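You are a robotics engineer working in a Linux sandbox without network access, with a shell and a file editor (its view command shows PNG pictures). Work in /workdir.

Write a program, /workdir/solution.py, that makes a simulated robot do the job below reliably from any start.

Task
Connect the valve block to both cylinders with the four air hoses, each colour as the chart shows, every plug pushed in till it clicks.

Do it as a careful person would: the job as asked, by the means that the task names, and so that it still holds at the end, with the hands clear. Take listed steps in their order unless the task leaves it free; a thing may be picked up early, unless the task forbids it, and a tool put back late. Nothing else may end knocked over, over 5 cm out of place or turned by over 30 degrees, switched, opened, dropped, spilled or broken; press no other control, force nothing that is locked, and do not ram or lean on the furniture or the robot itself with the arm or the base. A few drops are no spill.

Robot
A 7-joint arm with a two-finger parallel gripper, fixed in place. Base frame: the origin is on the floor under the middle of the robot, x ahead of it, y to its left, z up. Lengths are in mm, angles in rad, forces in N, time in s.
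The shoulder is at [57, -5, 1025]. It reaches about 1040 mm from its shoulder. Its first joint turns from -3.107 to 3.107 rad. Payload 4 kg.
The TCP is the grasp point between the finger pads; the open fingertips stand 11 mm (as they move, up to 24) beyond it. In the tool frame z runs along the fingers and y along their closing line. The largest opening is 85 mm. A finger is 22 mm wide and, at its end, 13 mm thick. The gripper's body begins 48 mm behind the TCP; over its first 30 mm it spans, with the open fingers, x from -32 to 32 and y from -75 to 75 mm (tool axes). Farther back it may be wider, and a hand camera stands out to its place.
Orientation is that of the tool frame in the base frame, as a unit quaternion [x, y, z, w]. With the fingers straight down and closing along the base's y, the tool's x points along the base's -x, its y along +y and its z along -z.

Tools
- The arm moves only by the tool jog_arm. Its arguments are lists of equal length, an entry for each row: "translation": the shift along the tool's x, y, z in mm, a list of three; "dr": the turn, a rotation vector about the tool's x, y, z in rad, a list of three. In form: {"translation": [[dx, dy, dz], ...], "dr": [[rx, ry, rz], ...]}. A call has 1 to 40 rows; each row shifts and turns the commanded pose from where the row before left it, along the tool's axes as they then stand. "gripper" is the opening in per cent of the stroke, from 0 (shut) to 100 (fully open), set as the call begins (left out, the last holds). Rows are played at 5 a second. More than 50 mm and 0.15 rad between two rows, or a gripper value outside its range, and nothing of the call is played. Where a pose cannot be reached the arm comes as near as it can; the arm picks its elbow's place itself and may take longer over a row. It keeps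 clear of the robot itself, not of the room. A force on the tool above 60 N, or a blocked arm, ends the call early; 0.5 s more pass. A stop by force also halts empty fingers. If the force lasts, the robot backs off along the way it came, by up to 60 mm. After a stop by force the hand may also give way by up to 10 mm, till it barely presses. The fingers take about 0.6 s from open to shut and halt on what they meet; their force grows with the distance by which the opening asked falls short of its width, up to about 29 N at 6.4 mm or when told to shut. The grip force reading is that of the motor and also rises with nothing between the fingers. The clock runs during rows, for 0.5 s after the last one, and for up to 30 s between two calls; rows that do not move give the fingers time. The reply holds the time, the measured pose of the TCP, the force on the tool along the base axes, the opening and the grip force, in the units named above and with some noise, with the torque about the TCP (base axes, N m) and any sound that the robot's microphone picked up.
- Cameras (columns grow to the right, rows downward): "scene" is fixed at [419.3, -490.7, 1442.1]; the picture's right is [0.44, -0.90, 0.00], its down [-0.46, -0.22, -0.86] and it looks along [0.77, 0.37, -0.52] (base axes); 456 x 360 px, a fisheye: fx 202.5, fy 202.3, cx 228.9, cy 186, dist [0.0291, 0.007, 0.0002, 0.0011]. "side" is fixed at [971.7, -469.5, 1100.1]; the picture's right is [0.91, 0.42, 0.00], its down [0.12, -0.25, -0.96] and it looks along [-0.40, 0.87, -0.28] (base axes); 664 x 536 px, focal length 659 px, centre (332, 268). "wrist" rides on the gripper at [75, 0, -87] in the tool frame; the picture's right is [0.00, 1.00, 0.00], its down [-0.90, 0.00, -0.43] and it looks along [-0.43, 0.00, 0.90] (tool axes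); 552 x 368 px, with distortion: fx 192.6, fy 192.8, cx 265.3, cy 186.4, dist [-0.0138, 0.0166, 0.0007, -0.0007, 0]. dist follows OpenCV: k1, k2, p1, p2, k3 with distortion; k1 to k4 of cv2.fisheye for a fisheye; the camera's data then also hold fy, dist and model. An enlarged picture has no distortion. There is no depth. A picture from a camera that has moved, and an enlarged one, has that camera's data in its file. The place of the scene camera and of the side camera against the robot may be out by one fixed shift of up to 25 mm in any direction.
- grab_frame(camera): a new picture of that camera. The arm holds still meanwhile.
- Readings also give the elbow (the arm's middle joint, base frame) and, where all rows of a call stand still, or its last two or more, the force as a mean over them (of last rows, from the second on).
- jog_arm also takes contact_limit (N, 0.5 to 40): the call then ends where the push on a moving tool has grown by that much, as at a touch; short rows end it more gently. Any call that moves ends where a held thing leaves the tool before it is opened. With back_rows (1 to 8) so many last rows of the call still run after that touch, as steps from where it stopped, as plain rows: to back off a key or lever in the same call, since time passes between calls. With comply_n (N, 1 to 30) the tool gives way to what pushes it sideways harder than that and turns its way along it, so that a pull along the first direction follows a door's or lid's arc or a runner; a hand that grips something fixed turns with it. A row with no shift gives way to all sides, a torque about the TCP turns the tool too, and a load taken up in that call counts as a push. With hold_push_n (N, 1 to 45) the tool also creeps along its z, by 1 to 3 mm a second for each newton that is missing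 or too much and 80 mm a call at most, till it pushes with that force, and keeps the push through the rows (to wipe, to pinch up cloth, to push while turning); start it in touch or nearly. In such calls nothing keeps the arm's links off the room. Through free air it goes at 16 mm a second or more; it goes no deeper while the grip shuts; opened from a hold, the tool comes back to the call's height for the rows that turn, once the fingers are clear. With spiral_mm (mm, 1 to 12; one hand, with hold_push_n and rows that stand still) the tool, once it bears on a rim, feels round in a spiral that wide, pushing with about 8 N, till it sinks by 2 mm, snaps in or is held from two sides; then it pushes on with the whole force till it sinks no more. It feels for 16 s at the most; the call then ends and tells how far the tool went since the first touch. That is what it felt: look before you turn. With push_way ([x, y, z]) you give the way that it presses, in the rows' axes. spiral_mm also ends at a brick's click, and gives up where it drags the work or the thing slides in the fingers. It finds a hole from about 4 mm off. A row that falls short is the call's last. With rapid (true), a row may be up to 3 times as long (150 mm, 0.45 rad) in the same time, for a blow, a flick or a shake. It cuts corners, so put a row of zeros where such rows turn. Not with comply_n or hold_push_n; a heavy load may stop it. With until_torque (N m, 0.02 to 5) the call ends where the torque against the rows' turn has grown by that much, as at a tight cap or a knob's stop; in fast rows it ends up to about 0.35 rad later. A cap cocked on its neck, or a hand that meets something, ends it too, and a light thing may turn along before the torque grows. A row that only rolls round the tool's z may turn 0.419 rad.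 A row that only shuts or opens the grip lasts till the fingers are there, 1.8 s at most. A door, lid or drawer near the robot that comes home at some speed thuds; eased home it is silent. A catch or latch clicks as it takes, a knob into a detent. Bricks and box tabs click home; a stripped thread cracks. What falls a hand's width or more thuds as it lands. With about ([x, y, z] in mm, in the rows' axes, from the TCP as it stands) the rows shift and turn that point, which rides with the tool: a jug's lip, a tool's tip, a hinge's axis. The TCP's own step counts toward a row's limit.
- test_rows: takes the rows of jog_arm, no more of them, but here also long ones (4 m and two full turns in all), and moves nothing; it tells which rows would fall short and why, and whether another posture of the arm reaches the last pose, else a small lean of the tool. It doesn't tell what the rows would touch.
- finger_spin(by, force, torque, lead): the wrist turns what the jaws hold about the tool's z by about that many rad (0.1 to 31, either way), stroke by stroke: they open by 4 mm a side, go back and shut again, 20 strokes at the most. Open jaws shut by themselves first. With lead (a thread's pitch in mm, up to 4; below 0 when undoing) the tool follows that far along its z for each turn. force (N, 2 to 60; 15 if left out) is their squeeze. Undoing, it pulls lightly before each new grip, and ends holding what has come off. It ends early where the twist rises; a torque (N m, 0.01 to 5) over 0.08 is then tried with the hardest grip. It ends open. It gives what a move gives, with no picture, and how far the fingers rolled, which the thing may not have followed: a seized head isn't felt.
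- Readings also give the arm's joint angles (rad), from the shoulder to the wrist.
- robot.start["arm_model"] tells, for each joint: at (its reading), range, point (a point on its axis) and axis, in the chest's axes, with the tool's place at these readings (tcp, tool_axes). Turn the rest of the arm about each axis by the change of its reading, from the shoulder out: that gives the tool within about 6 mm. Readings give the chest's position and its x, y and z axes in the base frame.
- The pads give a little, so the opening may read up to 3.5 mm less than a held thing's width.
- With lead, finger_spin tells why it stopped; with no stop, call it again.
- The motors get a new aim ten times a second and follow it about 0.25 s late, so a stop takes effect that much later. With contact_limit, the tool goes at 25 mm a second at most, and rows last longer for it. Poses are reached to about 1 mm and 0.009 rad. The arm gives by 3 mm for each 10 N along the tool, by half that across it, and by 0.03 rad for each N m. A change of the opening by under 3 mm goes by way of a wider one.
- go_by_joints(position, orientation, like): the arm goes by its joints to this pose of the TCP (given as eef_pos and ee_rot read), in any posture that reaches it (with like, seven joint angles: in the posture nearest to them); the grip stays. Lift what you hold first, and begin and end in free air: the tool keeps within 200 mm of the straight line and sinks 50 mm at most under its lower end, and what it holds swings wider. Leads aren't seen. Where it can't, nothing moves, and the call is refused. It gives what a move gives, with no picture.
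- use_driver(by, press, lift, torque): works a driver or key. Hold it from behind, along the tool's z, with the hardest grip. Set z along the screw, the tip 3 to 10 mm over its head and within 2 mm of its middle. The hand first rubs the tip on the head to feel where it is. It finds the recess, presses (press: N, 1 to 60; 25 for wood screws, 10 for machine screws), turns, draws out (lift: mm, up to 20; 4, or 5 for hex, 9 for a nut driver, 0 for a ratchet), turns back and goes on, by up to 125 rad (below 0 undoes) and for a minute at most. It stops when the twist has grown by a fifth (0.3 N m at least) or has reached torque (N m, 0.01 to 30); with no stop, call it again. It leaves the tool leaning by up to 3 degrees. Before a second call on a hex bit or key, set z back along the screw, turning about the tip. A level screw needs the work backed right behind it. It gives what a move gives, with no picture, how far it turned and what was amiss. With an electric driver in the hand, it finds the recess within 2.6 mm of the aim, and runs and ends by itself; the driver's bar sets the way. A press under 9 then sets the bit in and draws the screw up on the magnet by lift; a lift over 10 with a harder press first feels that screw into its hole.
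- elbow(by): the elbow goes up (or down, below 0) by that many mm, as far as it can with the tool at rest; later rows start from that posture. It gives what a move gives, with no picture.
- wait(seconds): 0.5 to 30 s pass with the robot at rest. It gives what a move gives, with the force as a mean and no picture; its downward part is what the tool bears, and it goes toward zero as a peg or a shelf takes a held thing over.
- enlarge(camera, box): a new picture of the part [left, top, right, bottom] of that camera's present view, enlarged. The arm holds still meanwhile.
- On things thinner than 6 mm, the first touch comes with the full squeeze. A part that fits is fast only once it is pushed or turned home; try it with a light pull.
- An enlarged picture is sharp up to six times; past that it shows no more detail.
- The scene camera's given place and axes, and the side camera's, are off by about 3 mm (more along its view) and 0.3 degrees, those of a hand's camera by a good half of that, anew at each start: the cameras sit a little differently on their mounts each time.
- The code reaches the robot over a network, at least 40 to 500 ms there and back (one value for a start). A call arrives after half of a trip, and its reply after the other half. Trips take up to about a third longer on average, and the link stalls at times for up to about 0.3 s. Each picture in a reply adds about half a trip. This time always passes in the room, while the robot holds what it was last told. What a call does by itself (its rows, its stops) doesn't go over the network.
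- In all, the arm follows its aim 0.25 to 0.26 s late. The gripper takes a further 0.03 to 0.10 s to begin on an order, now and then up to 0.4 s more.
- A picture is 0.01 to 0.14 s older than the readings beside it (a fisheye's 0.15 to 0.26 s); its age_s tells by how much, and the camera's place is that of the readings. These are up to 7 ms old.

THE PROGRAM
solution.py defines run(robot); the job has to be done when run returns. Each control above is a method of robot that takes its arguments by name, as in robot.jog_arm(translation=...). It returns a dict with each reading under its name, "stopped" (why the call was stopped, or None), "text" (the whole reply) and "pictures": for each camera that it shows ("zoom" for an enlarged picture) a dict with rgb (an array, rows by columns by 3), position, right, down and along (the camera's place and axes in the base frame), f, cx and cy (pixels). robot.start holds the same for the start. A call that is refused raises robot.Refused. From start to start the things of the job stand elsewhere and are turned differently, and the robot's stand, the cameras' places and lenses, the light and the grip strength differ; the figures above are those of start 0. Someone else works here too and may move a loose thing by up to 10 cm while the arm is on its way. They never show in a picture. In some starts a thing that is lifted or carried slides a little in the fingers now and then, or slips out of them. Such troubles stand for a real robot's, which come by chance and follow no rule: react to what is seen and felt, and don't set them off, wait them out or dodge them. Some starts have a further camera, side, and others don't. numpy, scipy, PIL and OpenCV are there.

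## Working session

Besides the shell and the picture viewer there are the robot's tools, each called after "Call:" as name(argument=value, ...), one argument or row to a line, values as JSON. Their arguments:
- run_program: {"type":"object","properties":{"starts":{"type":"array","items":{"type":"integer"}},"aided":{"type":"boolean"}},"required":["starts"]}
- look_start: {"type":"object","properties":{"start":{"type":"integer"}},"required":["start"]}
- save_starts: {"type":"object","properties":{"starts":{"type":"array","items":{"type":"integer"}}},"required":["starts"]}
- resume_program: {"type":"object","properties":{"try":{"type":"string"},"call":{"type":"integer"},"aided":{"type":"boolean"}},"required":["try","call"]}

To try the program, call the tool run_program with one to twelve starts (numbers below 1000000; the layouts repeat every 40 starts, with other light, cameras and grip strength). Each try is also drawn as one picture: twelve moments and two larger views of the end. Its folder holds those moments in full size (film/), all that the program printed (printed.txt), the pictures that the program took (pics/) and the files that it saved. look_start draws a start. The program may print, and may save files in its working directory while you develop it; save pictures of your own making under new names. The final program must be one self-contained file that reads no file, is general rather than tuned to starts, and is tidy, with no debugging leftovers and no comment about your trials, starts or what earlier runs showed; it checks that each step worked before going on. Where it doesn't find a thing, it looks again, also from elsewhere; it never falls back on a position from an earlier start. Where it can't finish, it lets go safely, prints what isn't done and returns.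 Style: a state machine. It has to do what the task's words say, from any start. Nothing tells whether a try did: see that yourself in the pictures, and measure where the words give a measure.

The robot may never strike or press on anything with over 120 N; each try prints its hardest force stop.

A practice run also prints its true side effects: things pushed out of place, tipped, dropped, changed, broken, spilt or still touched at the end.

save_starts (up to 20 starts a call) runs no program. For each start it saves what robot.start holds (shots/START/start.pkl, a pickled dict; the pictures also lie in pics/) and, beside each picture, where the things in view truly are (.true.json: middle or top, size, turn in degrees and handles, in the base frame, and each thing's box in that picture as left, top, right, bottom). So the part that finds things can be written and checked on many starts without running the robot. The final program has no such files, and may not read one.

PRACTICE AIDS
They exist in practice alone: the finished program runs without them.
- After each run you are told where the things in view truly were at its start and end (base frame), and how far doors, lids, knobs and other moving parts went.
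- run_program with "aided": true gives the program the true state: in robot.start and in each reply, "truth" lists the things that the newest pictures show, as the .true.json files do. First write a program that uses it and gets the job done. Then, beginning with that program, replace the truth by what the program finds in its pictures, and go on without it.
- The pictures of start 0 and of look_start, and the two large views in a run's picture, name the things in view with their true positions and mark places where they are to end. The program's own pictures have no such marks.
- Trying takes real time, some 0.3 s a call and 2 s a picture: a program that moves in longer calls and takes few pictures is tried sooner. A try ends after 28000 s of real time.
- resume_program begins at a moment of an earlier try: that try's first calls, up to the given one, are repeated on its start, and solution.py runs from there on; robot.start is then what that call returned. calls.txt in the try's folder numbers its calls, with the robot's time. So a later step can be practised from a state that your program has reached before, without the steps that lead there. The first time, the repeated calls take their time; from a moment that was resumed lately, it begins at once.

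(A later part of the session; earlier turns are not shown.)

Call:
run_program(
  starts=[1,4,7,10,18,19,20,23,36,37,38,21],
)

```text
start 1: the program ran to its end; ended at 70 s after 21 calls; force stops 0; side effects: none; picture: runs/010_start1/film.png
truly, at the start (base frame, mm): red air hose middle [753.0, 286.0, 743.0]; red plug middle [631.0, 241.0, 747.0], turned -59.0 degrees; red plug middle [657.0, 198.0, 747.0], turned -59.0 degrees; blue air hose middle [213.0, 731.0, 743.0]; blue plug middle [82.0, 731.0, 747.0], turned -79.0 degrees; blue plug middle [92.0, 682.0, 747.0], turned -79.0 degrees; yellow air hose middle [264.0, 615.0, 800.0]; yellow plug middle [198.0, 540.0, 747.0], turned -32.0 degrees; yellow plug middle [241.0, 513.0, 747.0], turned -32.0 degrees; green air hose middle [746.0, 175.0, 743.0]; green plug middle [635.0, 106.0, 747.0], turned -48.0 degrees; green plug middle [668.0, 69.0, 747.0], turned -48.0 degrees
truly, at the end (base frame, mm): red air hose middle [753.0, 286.0, 743.0]; red plug middle [631.0, 241.0, 747.0], turned -59.0 degrees; red plug middle [657.0, 198.0, 747.0], turned -59.0 degrees; blue air hose middle [213.0, 731.0, 743.0]; blue plug middle [82.0, 731.0, 747.0], turned -79.0 degrees; blue plug middle [92.0, 682.0, 747.0], turned -79.0 degrees; yellow air hose middle [264.0, 615.0, 800.0]; yellow plug middle [198.0, 540.0, 747.0], turned -32.0 degrees; yellow plug middle [241.0, 513.0, 747.0], turned -32.0 degrees; green air hose middle [746.0, 175.0, 743.0]; green plug middle [635.0, 106.0, 747.0], turned -48.0 degrees; green plug middle [668.0, 69.0, 747.0], turned -48.0 degrees
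rail [402.70410022 445.39836801 741.00973801] 0.7861004897749716 [-9.72331501e-01 -4.79542007e+00  2.38012387e+00 -2.48829277e-02
 -1.50057889e-04 -1.82622665e-03] 0.16988990713453417 [ 75.    1.2 -88. ]

start 4: the program ran to its end; ended at 77 s after 23 calls; force stops 0; side effects: none; picture: runs/010_start4/film.png
truly, at the start (base frame, mm): red air hose middle [644.0, 212.0, 743.0]; red plug middle [551.0, 116.0, 747.0], turned -19.0 degrees; red plug middle [598.0, 99.0, 747.0], turned -19.0 degrees; blue air hose middle [105.0, 636.0, 743.0]; blue plug middle [-21.0, 611.0, 747.0], turned -64.0 degrees; blue plug middle [-6.0, 564.0, 747.0], turned -71.0 degrees; yellow air hose middle [185.0, 657.0, 745.0]; yellow plug middle [71.0, 603.0, 747.0], turned -56.0 degrees; yellow plug middle [87.0, 571.0, 747.0], turned -56.0 degrees; green air hose middle [838.0, 81.0, 743.0]; green plug middle [714.0, 42.0, 747.0], turned -62.0 degrees; green plug middle [737.0, -2.0, 747.0], turned -62.0 degrees
truly, at the end (base frame, mm): red air hose middle [644.0, 212.0, 743.0]; red plug middle [551.0, 116.0, 747.0], turned -19.0 degrees; red plug middle [598.0, 99.0, 747.0], turned -19.0 degrees; blue air hose middle [105.0, 636.0, 743.0]; blue plug middle [-21.0, 611.0, 747.0], turned -64.0 degrees; blue plug middle [-6.0, 564.0, 747.0], turned -71.0 degrees; yellow air hose middle [185.0, 657.0, 745.0]; yellow plug middle [71.0, 603.0, 747.0], turned -56.0 degrees; yellow plug middle [87.0, 571.0, 747.0], turned -56.0 degrees; green air hose middle [838.0, 81.0, 743.0]; green plug middle [714.0, 42.0, 747.0], turned -62.0 degrees; green plug middle [737.0, -2.0, 747.0], turned -62.0 degrees
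rail [401.27068065 373.42122999 741.44986663] 0.7854883329937022 [-2.31638810e+00 -4.05362322e+00 -1.09057807e+00 -1.75874010e-02
  6.42693822e-03  2.26810398e-03] 0.12902046501324427 [ 75.499049     0.55099905 -87.9       ]

start 7: the program ran to its end; ended at 68 s after 21 calls; force stops 0; side effects: none; picture: runs/010_start7/film.png
truly, at the start (base frame, mm): red air hose middle [780.0, 153.0, 743.0]; red plug middle [681.0, 69.0, 747.0], turned -39.0 degrees; red plug middle [720.0, 38.0, 747.0], turned -39.0 degrees; blue air hose middle [102.0, 607.0, 743.0]; blue plug middle [-7.0, 536.0, 747.0], turned -46.0 degrees; blue plug middle [27.0, 500.0, 747.0], turned -46.0 degrees; yellow air hose middle [244.0, 560.0, 743.0]; yellow plug middle [126.0, 521.0, 747.0], turned -70.0 degrees; yellow plug middle [143.0, 474.0, 747.0], turned -70.0 degrees; green air hose middle [698.0, 30.0, 745.0]; green plug middle [610.0, -69.0, 747.0], turned -25.0 degrees; green plug middle [655.0, -90.0, 747.0], turned -25.0 degrees
truly, at the end (base frame, mm): red air hose middle [780.0, 153.0, 743.0]; red plug middle [681.0, 69.0, 747.0], turned -39.0 degrees; red plug middle [720.0, 38.0, 747.0], turned -39.0 degrees; blue air hose middle [102.0, 607.0, 743.0]; blue plug middle [-7.0, 536.0, 747.0], turned -46.0 degrees; blue plug middle [27.0, 500.0, 747.0], turned -46.0 degrees; yellow air hose middle [244.0, 560.0, 743.0]; yellow plug middle [126.0, 521.0, 747.0], turned -70.0 degrees; yellow plug middle [143.0, 474.0, 747.0], turned -70.0 degrees; green air hose middle [698.0, 30.0, 745.0]; green plug middle [610.0, -69.0, 747.0], turned -25.0 degrees; green plug middle [655.0, -90.0, 747.0], turned -25.0 degrees
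rail [437.78224584 338.38252663 741.79271033] 0.7834305663762193 [ 1.17204603e+00 -5.30442293e+00 -7.48345451e-01 -2.00213067e-02
 -8.85696047e-04 -3.04373703e-04] 0.204934017061063 [ 74.3  -0.6 -87.6]

start 10: the program ran to its end; ended at 65 s after 21 calls; force stops 0; side effects: none; picture: runs/010_start10/film.png
truly, at the start (base frame, mm): red air hose middle [621.0, 154.0, 743.0]; red plug middle [506.0, 111.0, 747.0], turned -15.0 degrees; red plug middle [555.0, 98.0, 747.0], turned -15.0 degrees; blue air hose middle [171.0, 747.0, 743.0]; blue plug middle [89.0, 646.0, 747.0], turned -28.0 degrees; blue plug middle [134.0, 622.0, 748.0], turned -28.0 degrees; yellow air hose middle [113.0, 579.0, 743.0]; yellow plug middle [54.0, 464.0, 747.0], turned -16.0 degrees; yellow plug middle [102.0, 450.0, 747.0], turned -16.0 degrees; green air hose middle [824.0, 124.0, 743.0]; green plug middle [740.0, 24.0, 747.0], turned -29.0 degrees; green plug middle [784.0, 0.0, 747.0], turned -29.0 degrees
truly, at the end (base frame, mm): red air hose middle [621.0, 154.0, 743.0]; red plug middle [506.0, 111.0, 747.0], turned -15.0 degrees; red plug middle [555.0, 98.0, 747.0], turned -15.0 degrees; blue air hose middle [171.0, 747.0, 743.0]; blue plug middle [89.0, 646.0, 747.0], turned -28.0 degrees; blue plug middle [134.0, 622.0, 748.0], turned -28.0 degrees; yellow air hose middle [113.0, 579.0, 743.0]; yellow plug middle [54.0, 464.0, 747.0], turned -16.0 degrees; yellow plug middle [102.0, 450.0, 747.0], turned -16.0 degrees; green air hose middle [824.0, 124.0, 743.0]; green plug middle [740.0, 24.0, 747.0], turned -29.0 degrees; green plug middle [784.0, 0.0, 747.0], turned -29.0 degrees
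rail [436.21555428 337.25694056 744.84137694] 0.786752474988178 [-3.21999202e-01  4.65378473e-01  2.77561227e+00 -3.42598966e-04
 -1.23503115e-03  6.95437845e-04] 0.0225644536161288 [ 75.7008486   -0.34859915 -87.6       ]

start 18: the program ran to its end; ended at 68 s after 21 calls; force stops 0; side effects: none; picture: runs/010_start18/film.png
truly, at the start (base frame, mm): red air hose middle [760.0, 151.0, 743.0]; red plug middle [633.0, 196.0, 747.0], turned -100.0 degrees; red plug middle [632.0, 128.0, 747.0], turned -91.0 degrees; blue air hose middle [103.0, 715.0, 743.0]; blue plug middle [28.0, 608.0, 747.0], turned -24.0 degrees; blue plug middle [74.0, 588.0, 747.0], turned -24.0 degrees; yellow air hose middle [253.0, 653.0, 743.0]; yellow plug middle [226.0, 540.0, 747.0], turned -20.0 degrees; yellow plug middle [273.0, 523.0, 747.0], turned -20.0 degrees; green air hose middle [767.0, 169.0, 747.0]; green plug middle [669.0, 82.0, 748.0], turned -42.0 degrees; green plug middle [708.0, 53.0, 748.0], turned -36.0 degrees
truly, at the end (base frame, mm): red air hose middle [760.0, 151.0, 743.0]; red plug middle [633.0, 196.0, 747.0], turned -100.0 degrees; red plug middle [632.0, 128.0, 747.0], turned -91.0 degrees; blue air hose middle [103.0, 715.0, 743.0]; blue plug middle [28.0, 608.0, 747.0], turned -24.0 degrees; blue plug middle [74.0, 588.0, 747.0], turned -24.0 degrees; yellow air hose middle [253.0, 653.0, 743.0]; yellow plug middle [226.0, 540.0, 747.0], turned -20.0 degrees; yellow plug middle [273.0, 523.0, 747.0], turned -20.0 degrees; green air hose middle [767.0, 169.0, 747.0]; green plug middle [669.0, 82.0, 748.0], turned -42.0 degrees; green plug middle [708.0, 53.0, 748.0], turned -36.0 degrees; hose chart middle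 [564.0, 665.0, 873.0], turned -27.0 degrees
rail [437.3037148  409.43468173 743.22441716] 0.7842744747768908 [ 2.82742103e+00 -2.16118747e+00  1.24482277e+00 -2.17541324e-02
 -5.72599412e-03  8.98645984e-04] 0.10624663776724022 [ 74.3   0.3 -88.1]

start 19: the program ran to its end; ended at 64 s after 21 calls; force stops 0; side effects: none; picture: runs/010_start19/film.png
truly, at the start (base frame, mm): red air hose middle [510.0, -414.0, 743.0]; red plug middle [401.0, -342.0, 747.0], turned -91.0 degrees; red plug middle [400.0, -392.0, 747.0], turned -91.0 degrees; blue air hose middle [529.0, 169.0, 744.0]; blue plug middle [404.0, 197.0, 747.0], turned -96.0 degrees; blue plug middle [399.0, 147.0, 747.0], turned -96.0 degrees; yellow air hose middle [431.0, 187.0, 743.0]; yellow plug middle [306.0, 204.0, 747.0], turned -94.0 degrees; yellow plug middle [303.0, 154.0, 747.0], turned -94.0 degrees; green air hose middle [388.0, -581.0, 743.0]; green plug middle [296.0, -489.0, 747.0], turned -124.0 degrees; green plug middle [268.0, -530.0, 747.0], turned -124.0 degrees; hose chart middle [642.0, -158.0, 873.0], turned -92.0 degrees
truly, at the end (base frame, mm): red air hose middle [510.0, -414.0, 743.0]; red plug middle [401.0, -342.0, 747.0], turned -91.0 degrees; red plug middle [400.0, -392.0, 747.0], turned -91.0 degrees; blue air hose middle [529.0, 169.0, 744.0]; blue plug middle [404.0, 197.0, 747.0], turned -96.0 degrees; blue plug middle [399.0, 147.0, 747.0], turned -96.0 degrees; yellow air hose middle [431.0, 187.0, 743.0]; yellow plug middle [306.0, 204.0, 747.0], turned -94.0 degrees; yellow plug middle [303.0, 154.0, 747.0], turned -94.0 degrees; green air hose middle [388.0, -581.0, 743.0]; green plug middle [296.0, -489.0,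 747.0], turned -124.0 degrees; green plug middle [268.0, -530.0, 747.0], turned -124.0 degrees
rail [ 449.76833361 -120.82986609  741.68849543] 0.0017703520610320134 [ 3.88809736e-01 -4.23460753e+00  3.18593068e+00 -2.58885581e-02
 -2.63376552e-03  1.28999885e-03] 0.17006354849412952 [ 7.44247020e+01 -4.90247020e-02 -8.77490247e+01]

start 20: the program ran to its end; ended at 72 s after 23 calls; force stops 0; side effects: none; picture: runs/010_start20/film.png
truly, at the start (base frame, mm): red air hose middle [468.0, -255.0, 745.0]; red plug middle [387.0, -168.0, 747.0], turned -70.0 degrees; red plug middle [403.0, -215.0, 747.0], turned -70.0 degrees; blue air hose middle [421.0, 470.0, 743.0]; blue plug middle [290.0, 471.0, 747.0], turned -80.0 degrees; blue plug middle [299.0, 422.0, 747.0], turned -80.0 degrees; yellow air hose middle [506.0, 317.0, 743.0]; yellow plug middle [409.0, 305.0, 747.0], turned -112.0 degrees; yellow plug middle [391.0, 258.0, 747.0], turned -112.0 degrees; green air hose middle [423.0, -290.0, 743.0]; green plug middle [296.0, -248.0, 747.0], turned -76.0 degrees; green plug middle [308.0, -296.0, 747.0], turned -76.0 degrees
truly, at the end (base frame, mm): red air hose middle [468.0, -255.0, 745.0]; red plug middle [387.0, -168.0, 747.0], turned -70.0 degrees; red plug middle [403.0, -215.0, 747.0], turned -70.0 degrees; blue air hose middle [421.0, 470.0, 743.0]; blue plug middle [290.0, 471.0, 747.0], turned -80.0 degrees; blue plug middle [299.0, 422.0, 747.0], turned -80.0 degrees; yellow air hose middle [506.0, 317.0, 743.0]; yellow plug middle [409.0, 305.0, 747.0], turned -112.0 degrees; yellow plug middle [391.0, 258.0, 747.0], turned -112.0 degrees; green air hose middle [423.0, -290.0, 743.0]; green plug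 middle [296.0, -248.0, 747.0], turned -76.0 degrees; green plug middle [308.0, -296.0, 747.0], turned -76.0 degrees; hose chart middle [713.0, 110.0, 873.0], turned -106.0 degrees
rail [450.68658392  33.07974485 741.90963939] -0.0002845725430218125 [ 1.11297526e-07 -2.59735479e-08 -4.24168495e-08  1.45669412e-11
  5.91381064e-11  4.57474919e-12] 1.8712845821668845e-10 [ 75.8   0.5 -88.1]

start 23: the program ran to its end; ended at 63 s after 21 calls; force stops 0; side effects: none; picture: runs/010_start23/film.png
truly, at the start (base frame, mm): red air hose middle [646.0, 162.0, 743.0]; red plug middle [515.0, 184.0, 747.0], turned -74.0 degrees; red plug middle [529.0, 136.0, 747.0], turned -74.0 degrees; blue air hose middle [241.0, 687.0, 745.0]; blue plug middle [122.0, 656.0, 749.0], turned 98.0 degrees; blue plug middle [129.0, 625.0, 747.0], turned 123.0 degrees; yellow air hose middle [225.0, 585.0, 743.0]; yellow plug middle [109.0, 525.0, 747.0], turned -54.0 degrees; yellow plug middle [140.0, 486.0, 747.0], turned -52.0 degrees; green air hose middle [626.0, 70.0, 743.0]; green plug middle [522.0, -12.0, 747.0], turned -18.0 degrees; green plug middle [569.0, -27.0, 747.0], turned -17.0 degrees
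truly, at the end (base frame, mm): red air hose middle [646.0, 162.0, 743.0]; red plug middle [515.0, 184.0, 747.0], turned -74.0 degrees; red plug middle [529.0, 136.0, 747.0], turned -74.0 degrees; blue air hose middle [241.0, 687.0, 745.0]; blue plug middle [122.0, 656.0, 749.0], turned 98.0 degrees; blue plug middle [129.0, 625.0, 747.0], turned 123.0 degrees; yellow air hose middle [225.0, 585.0, 743.0]; yellow plug middle [109.0, 525.0, 747.0], turned -54.0 degrees; yellow plug middle [140.0, 486.0, 747.0], turned -52.0 degrees; green air hose middle [626.0, 70.0, 743.0]; green plug middle [522.0, -12.0, 747.0], turned -18.0 degrees; green plug middle [569.0, -27.0, 747.0], turned -17.0 degrees; hose chart middle [593.0, 545.0, 873.0], turned -46.0 degrees
rail [437.60176937 338.7278561  744.91384598] 0.7867080854479377 [-1.26604692e+00  6.67098576e-01  8.92507369e-01 -1.74933717e-03
 -4.44916008e-04 -7.87643364e-04] 0.02348824453347692 [ 74.4   0.8 -87.9]

start 36: the program ran to its end; ended at 65 s after 21 calls; force stops 0; side effects: none; picture: runs/010_start36/film.png
truly, at the start (base frame, mm): red air hose middle [478.0, -132.0, 771.0]; red plug middle [365.0, -158.0, 747.0], turned -76.0 degrees; red plug middle [380.0, -208.0, 747.0], turned -74.0 degrees; blue air hose middle [627.0, 508.0, 743.0]; blue plug middle [499.0, 534.0, 747.0], turned -90.0 degrees; blue plug middle [499.0, 484.0, 747.0], turned -91.0 degrees; yellow air hose middle [555.0, 393.0, 743.0]; yellow plug middle [425.0, 402.0, 747.0], turned -83.0 degrees; yellow plug middle [431.0, 352.0, 747.0], turned -83.0 degrees; green air hose middle [466.0, -290.0, 743.0]; green plug middle [336.0, -276.0, 747.0], turned -86.0 degrees; green plug middle [340.0,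 -326.0, 747.0], turned -86.0 degrees
truly, at the end (base frame, mm): red air hose middle [478.0, -132.0, 771.0]; red plug middle [365.0, -158.0, 747.0], turned -76.0 degrees; red plug middle [380.0, -208.0, 747.0], turned -74.0 degrees; blue air hose middle [627.0, 508.0, 743.0]; blue plug middle [499.0, 534.0, 747.0], turned -90.0 degrees; blue plug middle [499.0, 484.0, 747.0], turned -91.0 degrees; yellow air hose middle [555.0, 393.0, 743.0]; yellow plug middle [425.0, 402.0, 747.0], turned -83.0 degrees; yellow plug middle [431.0, 352.0, 747.0], turned -83.0 degrees; green air hose middle [466.0, -290.0, 743.0]; green plug middle [336.0, -276.0, 747.0], turned -86.0 degrees; green plug middle [340.0, -326.0, 747.0], turned -86.0 degrees
rail [497.73479732  29.47745298 745.83917748] 0.0005971104513207382 [-1.33601089e+00 -1.08940972e+00 -1.11432622e+00  1.14425191e-04
 -1.44667582e-03  2.95465480e-03] 0.033713997990185235 [ 74.7  -0.1 -87.8]

start 37: the program ran to its end; ended at 71 s after 21 calls; force stops 0; side effects: none; picture: runs/010_start37/film.png
truly, at the start (base frame, mm): red air hose middle [677.0, 192.0, 743.0]; red plug middle [584.0, 101.0, 747.0], turned -34.0 degrees; red plug middle [626.0, 73.0, 747.0], turned -34.0 degrees; blue air hose middle [158.0, 673.0, 745.0]; blue plug middle [27.0, 673.0, 747.0], turned -79.0 degrees; blue plug middle [36.0, 628.0, 747.0], turned -80.0 degrees; yellow air hose middle [229.0, 665.0, 745.0]; yellow plug middle [138.0, 582.0, 747.0], turned -38.0 degrees; yellow plug middle [147.0, 563.0, 747.0], turned -47.0 degrees; green air hose middle [771.0, 144.0, 743.0]; green plug middle [670.0, 61.0, 747.0], turned -40.0 degrees; green plug middle [708.0, 29.0, 747.0], turned -40.0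 degrees
truly, at the end (base frame, mm): red air hose middle [677.0, 192.0, 743.0]; red plug middle [584.0, 101.0, 747.0], turned -34.0 degrees; red plug middle [626.0, 73.0, 747.0], turned -34.0 degrees; blue air hose middle [158.0, 673.0, 745.0]; blue plug middle [27.0, 673.0, 747.0], turned -79.0 degrees; blue plug middle [36.0, 628.0, 747.0], turned -80.0 degrees; yellow air hose middle [229.0, 665.0, 745.0]; yellow plug middle [138.0, 582.0, 747.0], turned -38.0 degrees; yellow plug middle [147.0, 563.0, 747.0], turned -47.0 degrees; green air hose middle [771.0, 144.0, 743.0]; green plug middle [670.0, 61.0, 747.0], turned -40.0 degrees; green plug middle [708.0, 29.0, 747.0], turned -40.0 degrees
rail [402.08932493 373.11966507 742.00945168] 0.7880020024951705 [-1.55144108e+00 -3.01924696e+00  2.52053794e+00 -2.19808689e-02
 -4.56745116e-04 -2.67416627e-03] 0.16115047076709602 [ 75.6  -0.7 -87.7]

start 38: the program ran to its end; ended at 71 s after 21 calls; force stops 0; side effects: none; picture: runs/010_start38/film.png
truly, at the start (base frame, mm): red air hose middle [769.0, 156.0, 745.0]; red plug middle [641.0, 102.0, 747.0], turned -60.0 degrees; red plug middle [679.0, 77.0, 748.0], turned -65.0 degrees; blue air hose middle [222.0, 716.0, 743.0]; blue plug middle [131.0, 623.0, 747.0], turned -34.0 degrees; blue plug middle [172.0, 595.0, 747.0], turned -34.0 degrees; yellow air hose middle [336.0, 563.0, 743.0]; yellow plug middle [209.0, 544.0, 747.0], turned -75.0 degrees; yellow plug middle [223.0, 496.0, 747.0], turned -75.0 degrees; green air hose middle [779.0, 79.0, 745.0]; green plug middle [678.0, -1.0, 747.0], turned -41.0 degrees; green plug middle [713.0, -35.0, 747.0], turned -41.0 degrees
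truly, at the end (base frame, mm): red air hose middle [769.0, 156.0, 745.0]; red plug middle [641.0, 102.0, 747.0], turned -60.0 degrees; red plug middle [679.0, 77.0, 748.0], turned -65.0 degrees; blue air hose middle [222.0, 716.0, 743.0]; blue plug middle [131.0, 623.0, 747.0], turned -34.0 degrees; blue plug middle [172.0, 595.0, 747.0], turned -34.0 degrees; yellow air hose middle [336.0, 563.0, 743.0]; yellow plug middle [209.0, 544.0, 747.0], turned -75.0 degrees; yellow plug middle [223.0, 496.0, 747.0], turned -75.0 degrees; green air hose middle [779.0, 79.0, 745.0]; green plug middle [678.0, -1.0, 747.0], turned -41.0 degrees; green plug middle [713.0, -35.0, 747.0], turned -41.0 degrees
rail [472.84112212 302.57229859 742.04933588] 0.7860278358764639 [ 5.47528369e-01 -3.29263371e+00  2.16366105e+00 -2.04770538e-02
 -5.45518957e-04 -1.68208840e-03] 0.16310654218034362 [ 75.   -0.8 -87.7]

start 21: the program ran to its end; ended at 73 s after 23 calls; force stops 0; side effects: none; picture: runs/010_start21/film.png
truly, at the start (base frame, mm): red air hose middle [699.0, 228.0, 743.0]; red plug middle [574.0, 238.0, 747.0], turned -42.0 degrees; red plug middle [611.0, 204.0, 747.0], turned -42.0 degrees; blue air hose middle [225.0, 594.0, 743.0]; blue plug middle [115.0, 524.0, 747.0], turned -46.0 degrees; blue plug middle [150.0, 488.0, 747.0], turned -46.0 degrees; yellow air hose middle [370.0, 697.0, 744.0]; yellow plug middle [256.0, 635.0, 748.0], turned -50.0 degrees; yellow plug middle [287.0, 597.0, 747.0], turned -51.0 degrees; green air hose middle [882.0, 140.0, 743.0]; green plug middle [768.0, 76.0, 747.0], turned -50.0 degrees; green plug middle [801.0, 38.0, 747.0], turned -50.0 degrees
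truly, at the end (base frame, mm): red air hose middle [699.0, 228.0, 743.0]; red plug middle [574.0, 238.0, 747.0], turned -42.0 degrees; red plug middle [611.0, 204.0, 747.0], turned -42.0 degrees; blue air hose middle [225.0, 594.0, 743.0]; blue plug middle [115.0, 524.0, 747.0], turned -46.0 degrees; blue plug middle [150.0, 488.0, 747.0], turned -46.0 degrees; yellow air hose middle [370.0, 697.0, 744.0]; yellow plug middle [256.0, 635.0, 748.0], turned -50.0 degrees; yellow plug middle [287.0, 597.0, 747.0], turned -51.0 degrees; green air hose middle [882.0, 140.0, 743.0]; green plug middle [768.0, 76.0, 747.0], turned -50.0 degrees; green plug middle [801.0, 38.0, 747.0], turned -50.0 degrees
rail [507.17108688 408.52368251 744.6697518 ] 0.7864315663839732 [-3.02761767 -1.4651133  -0.59058617 -0.01769529  0.00829837  0.00402891] 0.08642109217726773 [ 75.9  -0.8 -88. ]
```

```bash
cd /workdir; ls; ls src runs | head -80; cat build.sh; cat src/a_head.py
```

```text
arm0.py
build.sh
colstat.py
devlib.py
exp.py
kin0.py
lib0.py
pics
runs
sheet.py
shots
show.py
solution.py
src
start0
t_fit.py
t_rail.py
t_rail2.py
tmp
tri.py
runs:
002_start1
004_start17
005_start17
006_start17
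007_start17
008_start28
009_start28
010_start1
010_start10
010_start18
010_start19
010_start20
010_start21
010_start23
010_start36
010_start37
010_start38
010_start4
010_start7

src:
a_head.py
b_plug.py
c_arm.py
dev.py
#!/bin/bash
# build.sh [extra file]: dev build of solution.py
cd /workdir; cat src/[a-z]_*.py src/dev.py $1 > solution.py; python3 -c "import ast;ast.parse(open('solution.py').read())"
"""Connect a valve block to two air cylinders with four coloured hoses, as a chart shows.

Everything is found with the hand camera. Lengths are in mm, angles in rad, forces in N.
The three blocks stand in a row, the rail. Rail coordinates are (u, w, h): u into the
ports, w to the left along the row, h above the table.
"""
import copy
import itertools
from dataclasses import dataclass, field

import cv2
import numpy as np
from scipy import ndimage
from scipy.optimize import least_squares
from scipy.spatial.transform import Rotation

UP = np.array([0.0, 0.0, 1.0])
COLOURS = ("yellow", "red", "green", "blue")

# The arm and its hand.
FINGERS_DOWN = Rotation.from_quat([0, 1, 0, 0])
FULL_GAP = 85.0
REACH_MARGIN = 14.0
ROLL_LIMIT = np.pi + 0.8

# The rail: ports from left to right, as they also stand on the chart.
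PORT_NAMES = ("GRIPPER OPEN", "GRIPPER SHUT", "VALVE 1", "VALVE 2", "VALVE 3", "VALVE 4",
              "STAGE UP", "STAGE DOWN")
PORT_W = np.array([217.5, 162.5, 67.5, 22.5, -22.5, -67.5, -162.5, -217.5])
PORT_H, BORE_RADIUS = 39.5, 4.2
BUTTON_U, BUTTON_H, BUTTON_PITCH = 31.0, 101.5, 46.0


def wrap(angle):
    return (angle + np.pi) % (2 * np.pi) - np.pi


def unit(v):
    return v / np.linalg.norm(v, axis=-1, keepdims=True)


def level(heading):
    return np.array([np.cos(heading), np.sin(heading), 0.0])


def heading_of(v):
    return float(np.arctan2(v[1], v[0]))


# ---------------------------------------------------------------- pictures

class Picture:
    """A picture with its camera model."""

    def __init__(self, data):
        self.rgb = data["rgb"]
        self.origin = np.array(data["position"], float)
        self.axes = Rotation.from_matrix(np.column_stack([data["right"], data["down"], data["along"]])).as_matrix()
        self.matrix = np.array([[data["f"], 0, data["cx"]], [0, data.get("fy", data["f"]), data["cy"]], [0, 0, 1.0]])
        self.dist = np.array(data.get("dist", np.zeros(5)), float)
        self.size = np.array(self.rgb.shape[1::-1])

    def placed(self, origin, axes):
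        other = copy.copy(self)
        other.origin, other.axes = origin, axes
        return other

    def corrected(self, correction):
        """The picture with its camera shifted and turned along its own axes."""
        return self.placed(self.origin + self.axes @ correction[:3], self.axes @ cv2.Rodrigues(correction[3:])[0])

    def rays(self, pixels):
        pixels = np.asarray(pixels, float).reshape(-1, 1, 2)
        flat = cv2.undistortPointsIter(pixels, self.matrix, self.dist, None, None, (3, 20, 1e-6)).reshape(-1, 2)
        return unit(np.column_stack([flat, np.ones(len(flat))]) @ self.axes.T)

    def on_plane(self, pixels, z):
        rays = self.rays(pixels)
        return self.origin + rays * ((z - self.origin[2]) / rays[:, 2:])

    def project(self, points):
        local = (np.asarray(points, float) - self.origin) @ self.axes
        depth = np.maximum(local[..., 2], 1e-3)
        x, y = np.clip(local[..., 0] / depth, -3, 3), np.clip(local[..., 1] / depth, -3, 3)
        k1, k2, p1, p2, k3 = self.dist
        r2 = x * x + y * y
        scale = 1 + r2 * (k1 + r2 * (k2 + r2 * k3))
        bent = np.stack([x * scale + 2 * p1 * x * y + p2 * (r2 + 2 * x * x),
                         y * scale + 2 * p2 * x * y + p1 * (r2 + 2 * y * y)], axis=-1)
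        return bent * np.diag(self.matrix)[:2] + self.matrix[:2, 2]

    def holds(self, pixels, margin=0):
        return np.all((pixels >= margin) & (pixels <= self.size - 1 - margin), axis=-1)


def table_colour(rgb):
    """The colour of the largest light area, which is the table top."""
    pixels = rgb[::3, ::3].reshape(-1, 3).astype(float)
    bright = pixels.sum(1)
    light = pixels[bright >= np.percentile(bright, 60)]
    warmth = (light[:, 0] - light[:, 2]) / light.sum(1)
    low, high = np.percentile(warmth, [45, 90])
    return np.median(light[(warmth >= low) & (warmth <= high)], axis=0)


def colour_scores(rgb, table):
    """For each hose colour a picture that is 0 on the table and about 1 on that colour."""
    r, g, b = np.moveaxis(rgb.astype(np.float32) / table.astype(np.float32), -1, 0)
    top = np.maximum(np.maximum(r, g), b) + 0.08
    return {"red": (r - g - 2 * np.maximum(g - b - 0.03, 0)) / top / 0.53,
            "green": (g - r - 2 * np.maximum(b - 0.85 * g, 0)) / top / 0.5,
            "blue": (b - np.maximum(r, g)) / top / 0.45,
            "yellow": (g - b - 2 * np.maximum(g - r, 0)) / top / 0.5}


def blobs(mask, weight=None):
    """Middles (column, row) and areas of the patches of a mask."""
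    labels, count = ndimage.label(mask, np.ones((3, 3)))
    if not count:
        return np.zeros((0, 2)), np.zeros(0)
    index = np.arange(1, count + 1)
    middles = ndimage.center_of_mass(mask if weight is None else weight, labels, index)
    return np.array(middles)[:, ::-1], ndimage.sum(mask, labels, index)


class Rail:
    """The frame of the row of blocks."""

    def __init__(self, origin, heading):
        self.origin, self.heading = np.array(origin, float), heading
        self.axes = Rotation.from_rotvec(heading * UP).as_matrix()
        self.table = self.origin[2]
        self.ports = self.world(np.column_stack([np.zeros(8), PORT_W, np.full(8, PORT_H)]))

    def world(self, points):
        return np.asarray(points, float) @ self.axes.T + self.origin

    def local(self, points):
        return (np.asarray(points, float) - self.origin) @ self.axes


def find_rail(picture):
    """The rail, from four orange buttons on dark coils with brass ports below; None if they don't show."""
    table = table_colour(picture.rgb)
    r, g, b = np.moveaxis(picture.rgb / table, -1, 0)
    orange = (r - g) * (b > 0.5 * g) * (ndimage.median_filter(g, size=13) < 0.55)
    spots, areas = blobs(orange > 0.13, orange)
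    rays = picture.rays(spots[np.argsort(-areas)[:40]]) if len(spots) >= 4 else np.zeros((0, 3))
    rays = rays[rays[:, 2] < -0.25]
    flat = rays[:, :2] / -rays[:, 2:]
    brass = ndimage.maximum_filter(colour_scores(picture.rgb, table)["yellow"], size=5) > 0.5
    best, most = None, 3
    for first, last in itertools.combinations(flat, 2):
        drop = 3 * BUTTON_PITCH / np.linalg.norm(last - first)
        row = first + np.outer([1 / 3, 2 / 3], last - first)
        if not 100 < drop < 550 or drop * np.linalg.norm(row[:, None] - flat, axis=2).min(1).max() > 3:
            continue
        middle = picture.origin + drop * np.append((first + last) / 2, -1)
        heading = heading_of(last - first) + np.pi / 2
        heading = wrap(heading + np.pi * (level(heading) @ middle < 0))
        rail = Rail(middle - BUTTON_U * level(heading) - BUTTON_H * UP, heading)
        pixels = picture.project(rail.ports + 6 * level(heading))
        count = sum(brass[int(v), int(u)] for u, v in pixels[picture.holds(pixels)])
        if count > most:
            best, most = rail, count
    return best


def find_bores(picture, table, rail):
    """The middles of the ports' dark bores in a picture, by port index."""
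    brass = colour_scores(picture.rgb, table)["yellow"] > 0.5
    grey = ndimage.gaussian_filter(picture.rgb.mean(2) / table.mean(), 0.7)
    holes = ndimage.binary_fill_holes(brass) & ~brass
    labels, count = ndimage.label(holes)
    expected = picture.project(rail.ports)
    across = picture.project(rail.ports + BORE_RADIUS * rail.axes[:, 1]) - expected
    upward = picture.project(rail.ports + BORE_RADIUS * UP) - expected
    areas = np.pi * np.abs(across[:, 0] * upward[:, 1] - across[:, 1] * upward[:, 0])
    found = {}
    for label, window in enumerate(ndimage.find_objects(labels), 1):
        inside = labels[window] == label
        if inside.sum() < 20 or np.median(grey[window][inside]) > 0.55:
            continue
        pixels = np.argwhere(inside)[:, ::-1] + [window[1].start, window[0].start]
        middle = pixels.mean(0)
        port = int(np.argmin(np.linalg.norm(expected - middle, axis=1)))
        ellipse = 4 * np.pi * np.sqrt(max(np.linalg.det(np.cov(pixels.T)), 0))
        near = np.linalg.norm(expected[port] - middle) < 5 * np.linalg.norm(across[port])
        if near and 0.6 < len(pixels) / areas[port] < 1.6 and len(pixels) > 0.95 * ellipse:
            found[port] = middle
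    return found


def fit_rail(rail, sightings):
    """The rail and the camera's mounting error, from (picture, bores) pairs taken from different sides."""
    def model(x):
        return Rail(rail.origin + x[:3], rail.heading + x[3])

    def misses(x):
        ports, result = model(x).ports, []
        for picture, bores in sightings:
            for port, pixel in bores.items():
                scale = np.linalg.norm(ports[port] - picture.origin) / picture.matrix[0, 0]
                result.append(scale * (picture.corrected(x[4:]).project(ports[port]) - pixel))
        return np.ravel(result)

    doubt = np.array([2, 2, 2, 0.004, 0.004, 0.004])
    x = least_squares(lambda y: np.append(misses(y), 0.15 * y[4:] / doubt), np.zeros(10), loss="soft_l1", f_scale=0.3,
                      x_scale=[1, 1, 1, 0.005, 1, 1, 1, 0.005, 0.005, 0.005]).x
    return model(x), x[4:], float(np.median(np.abs(misses(x))))
```

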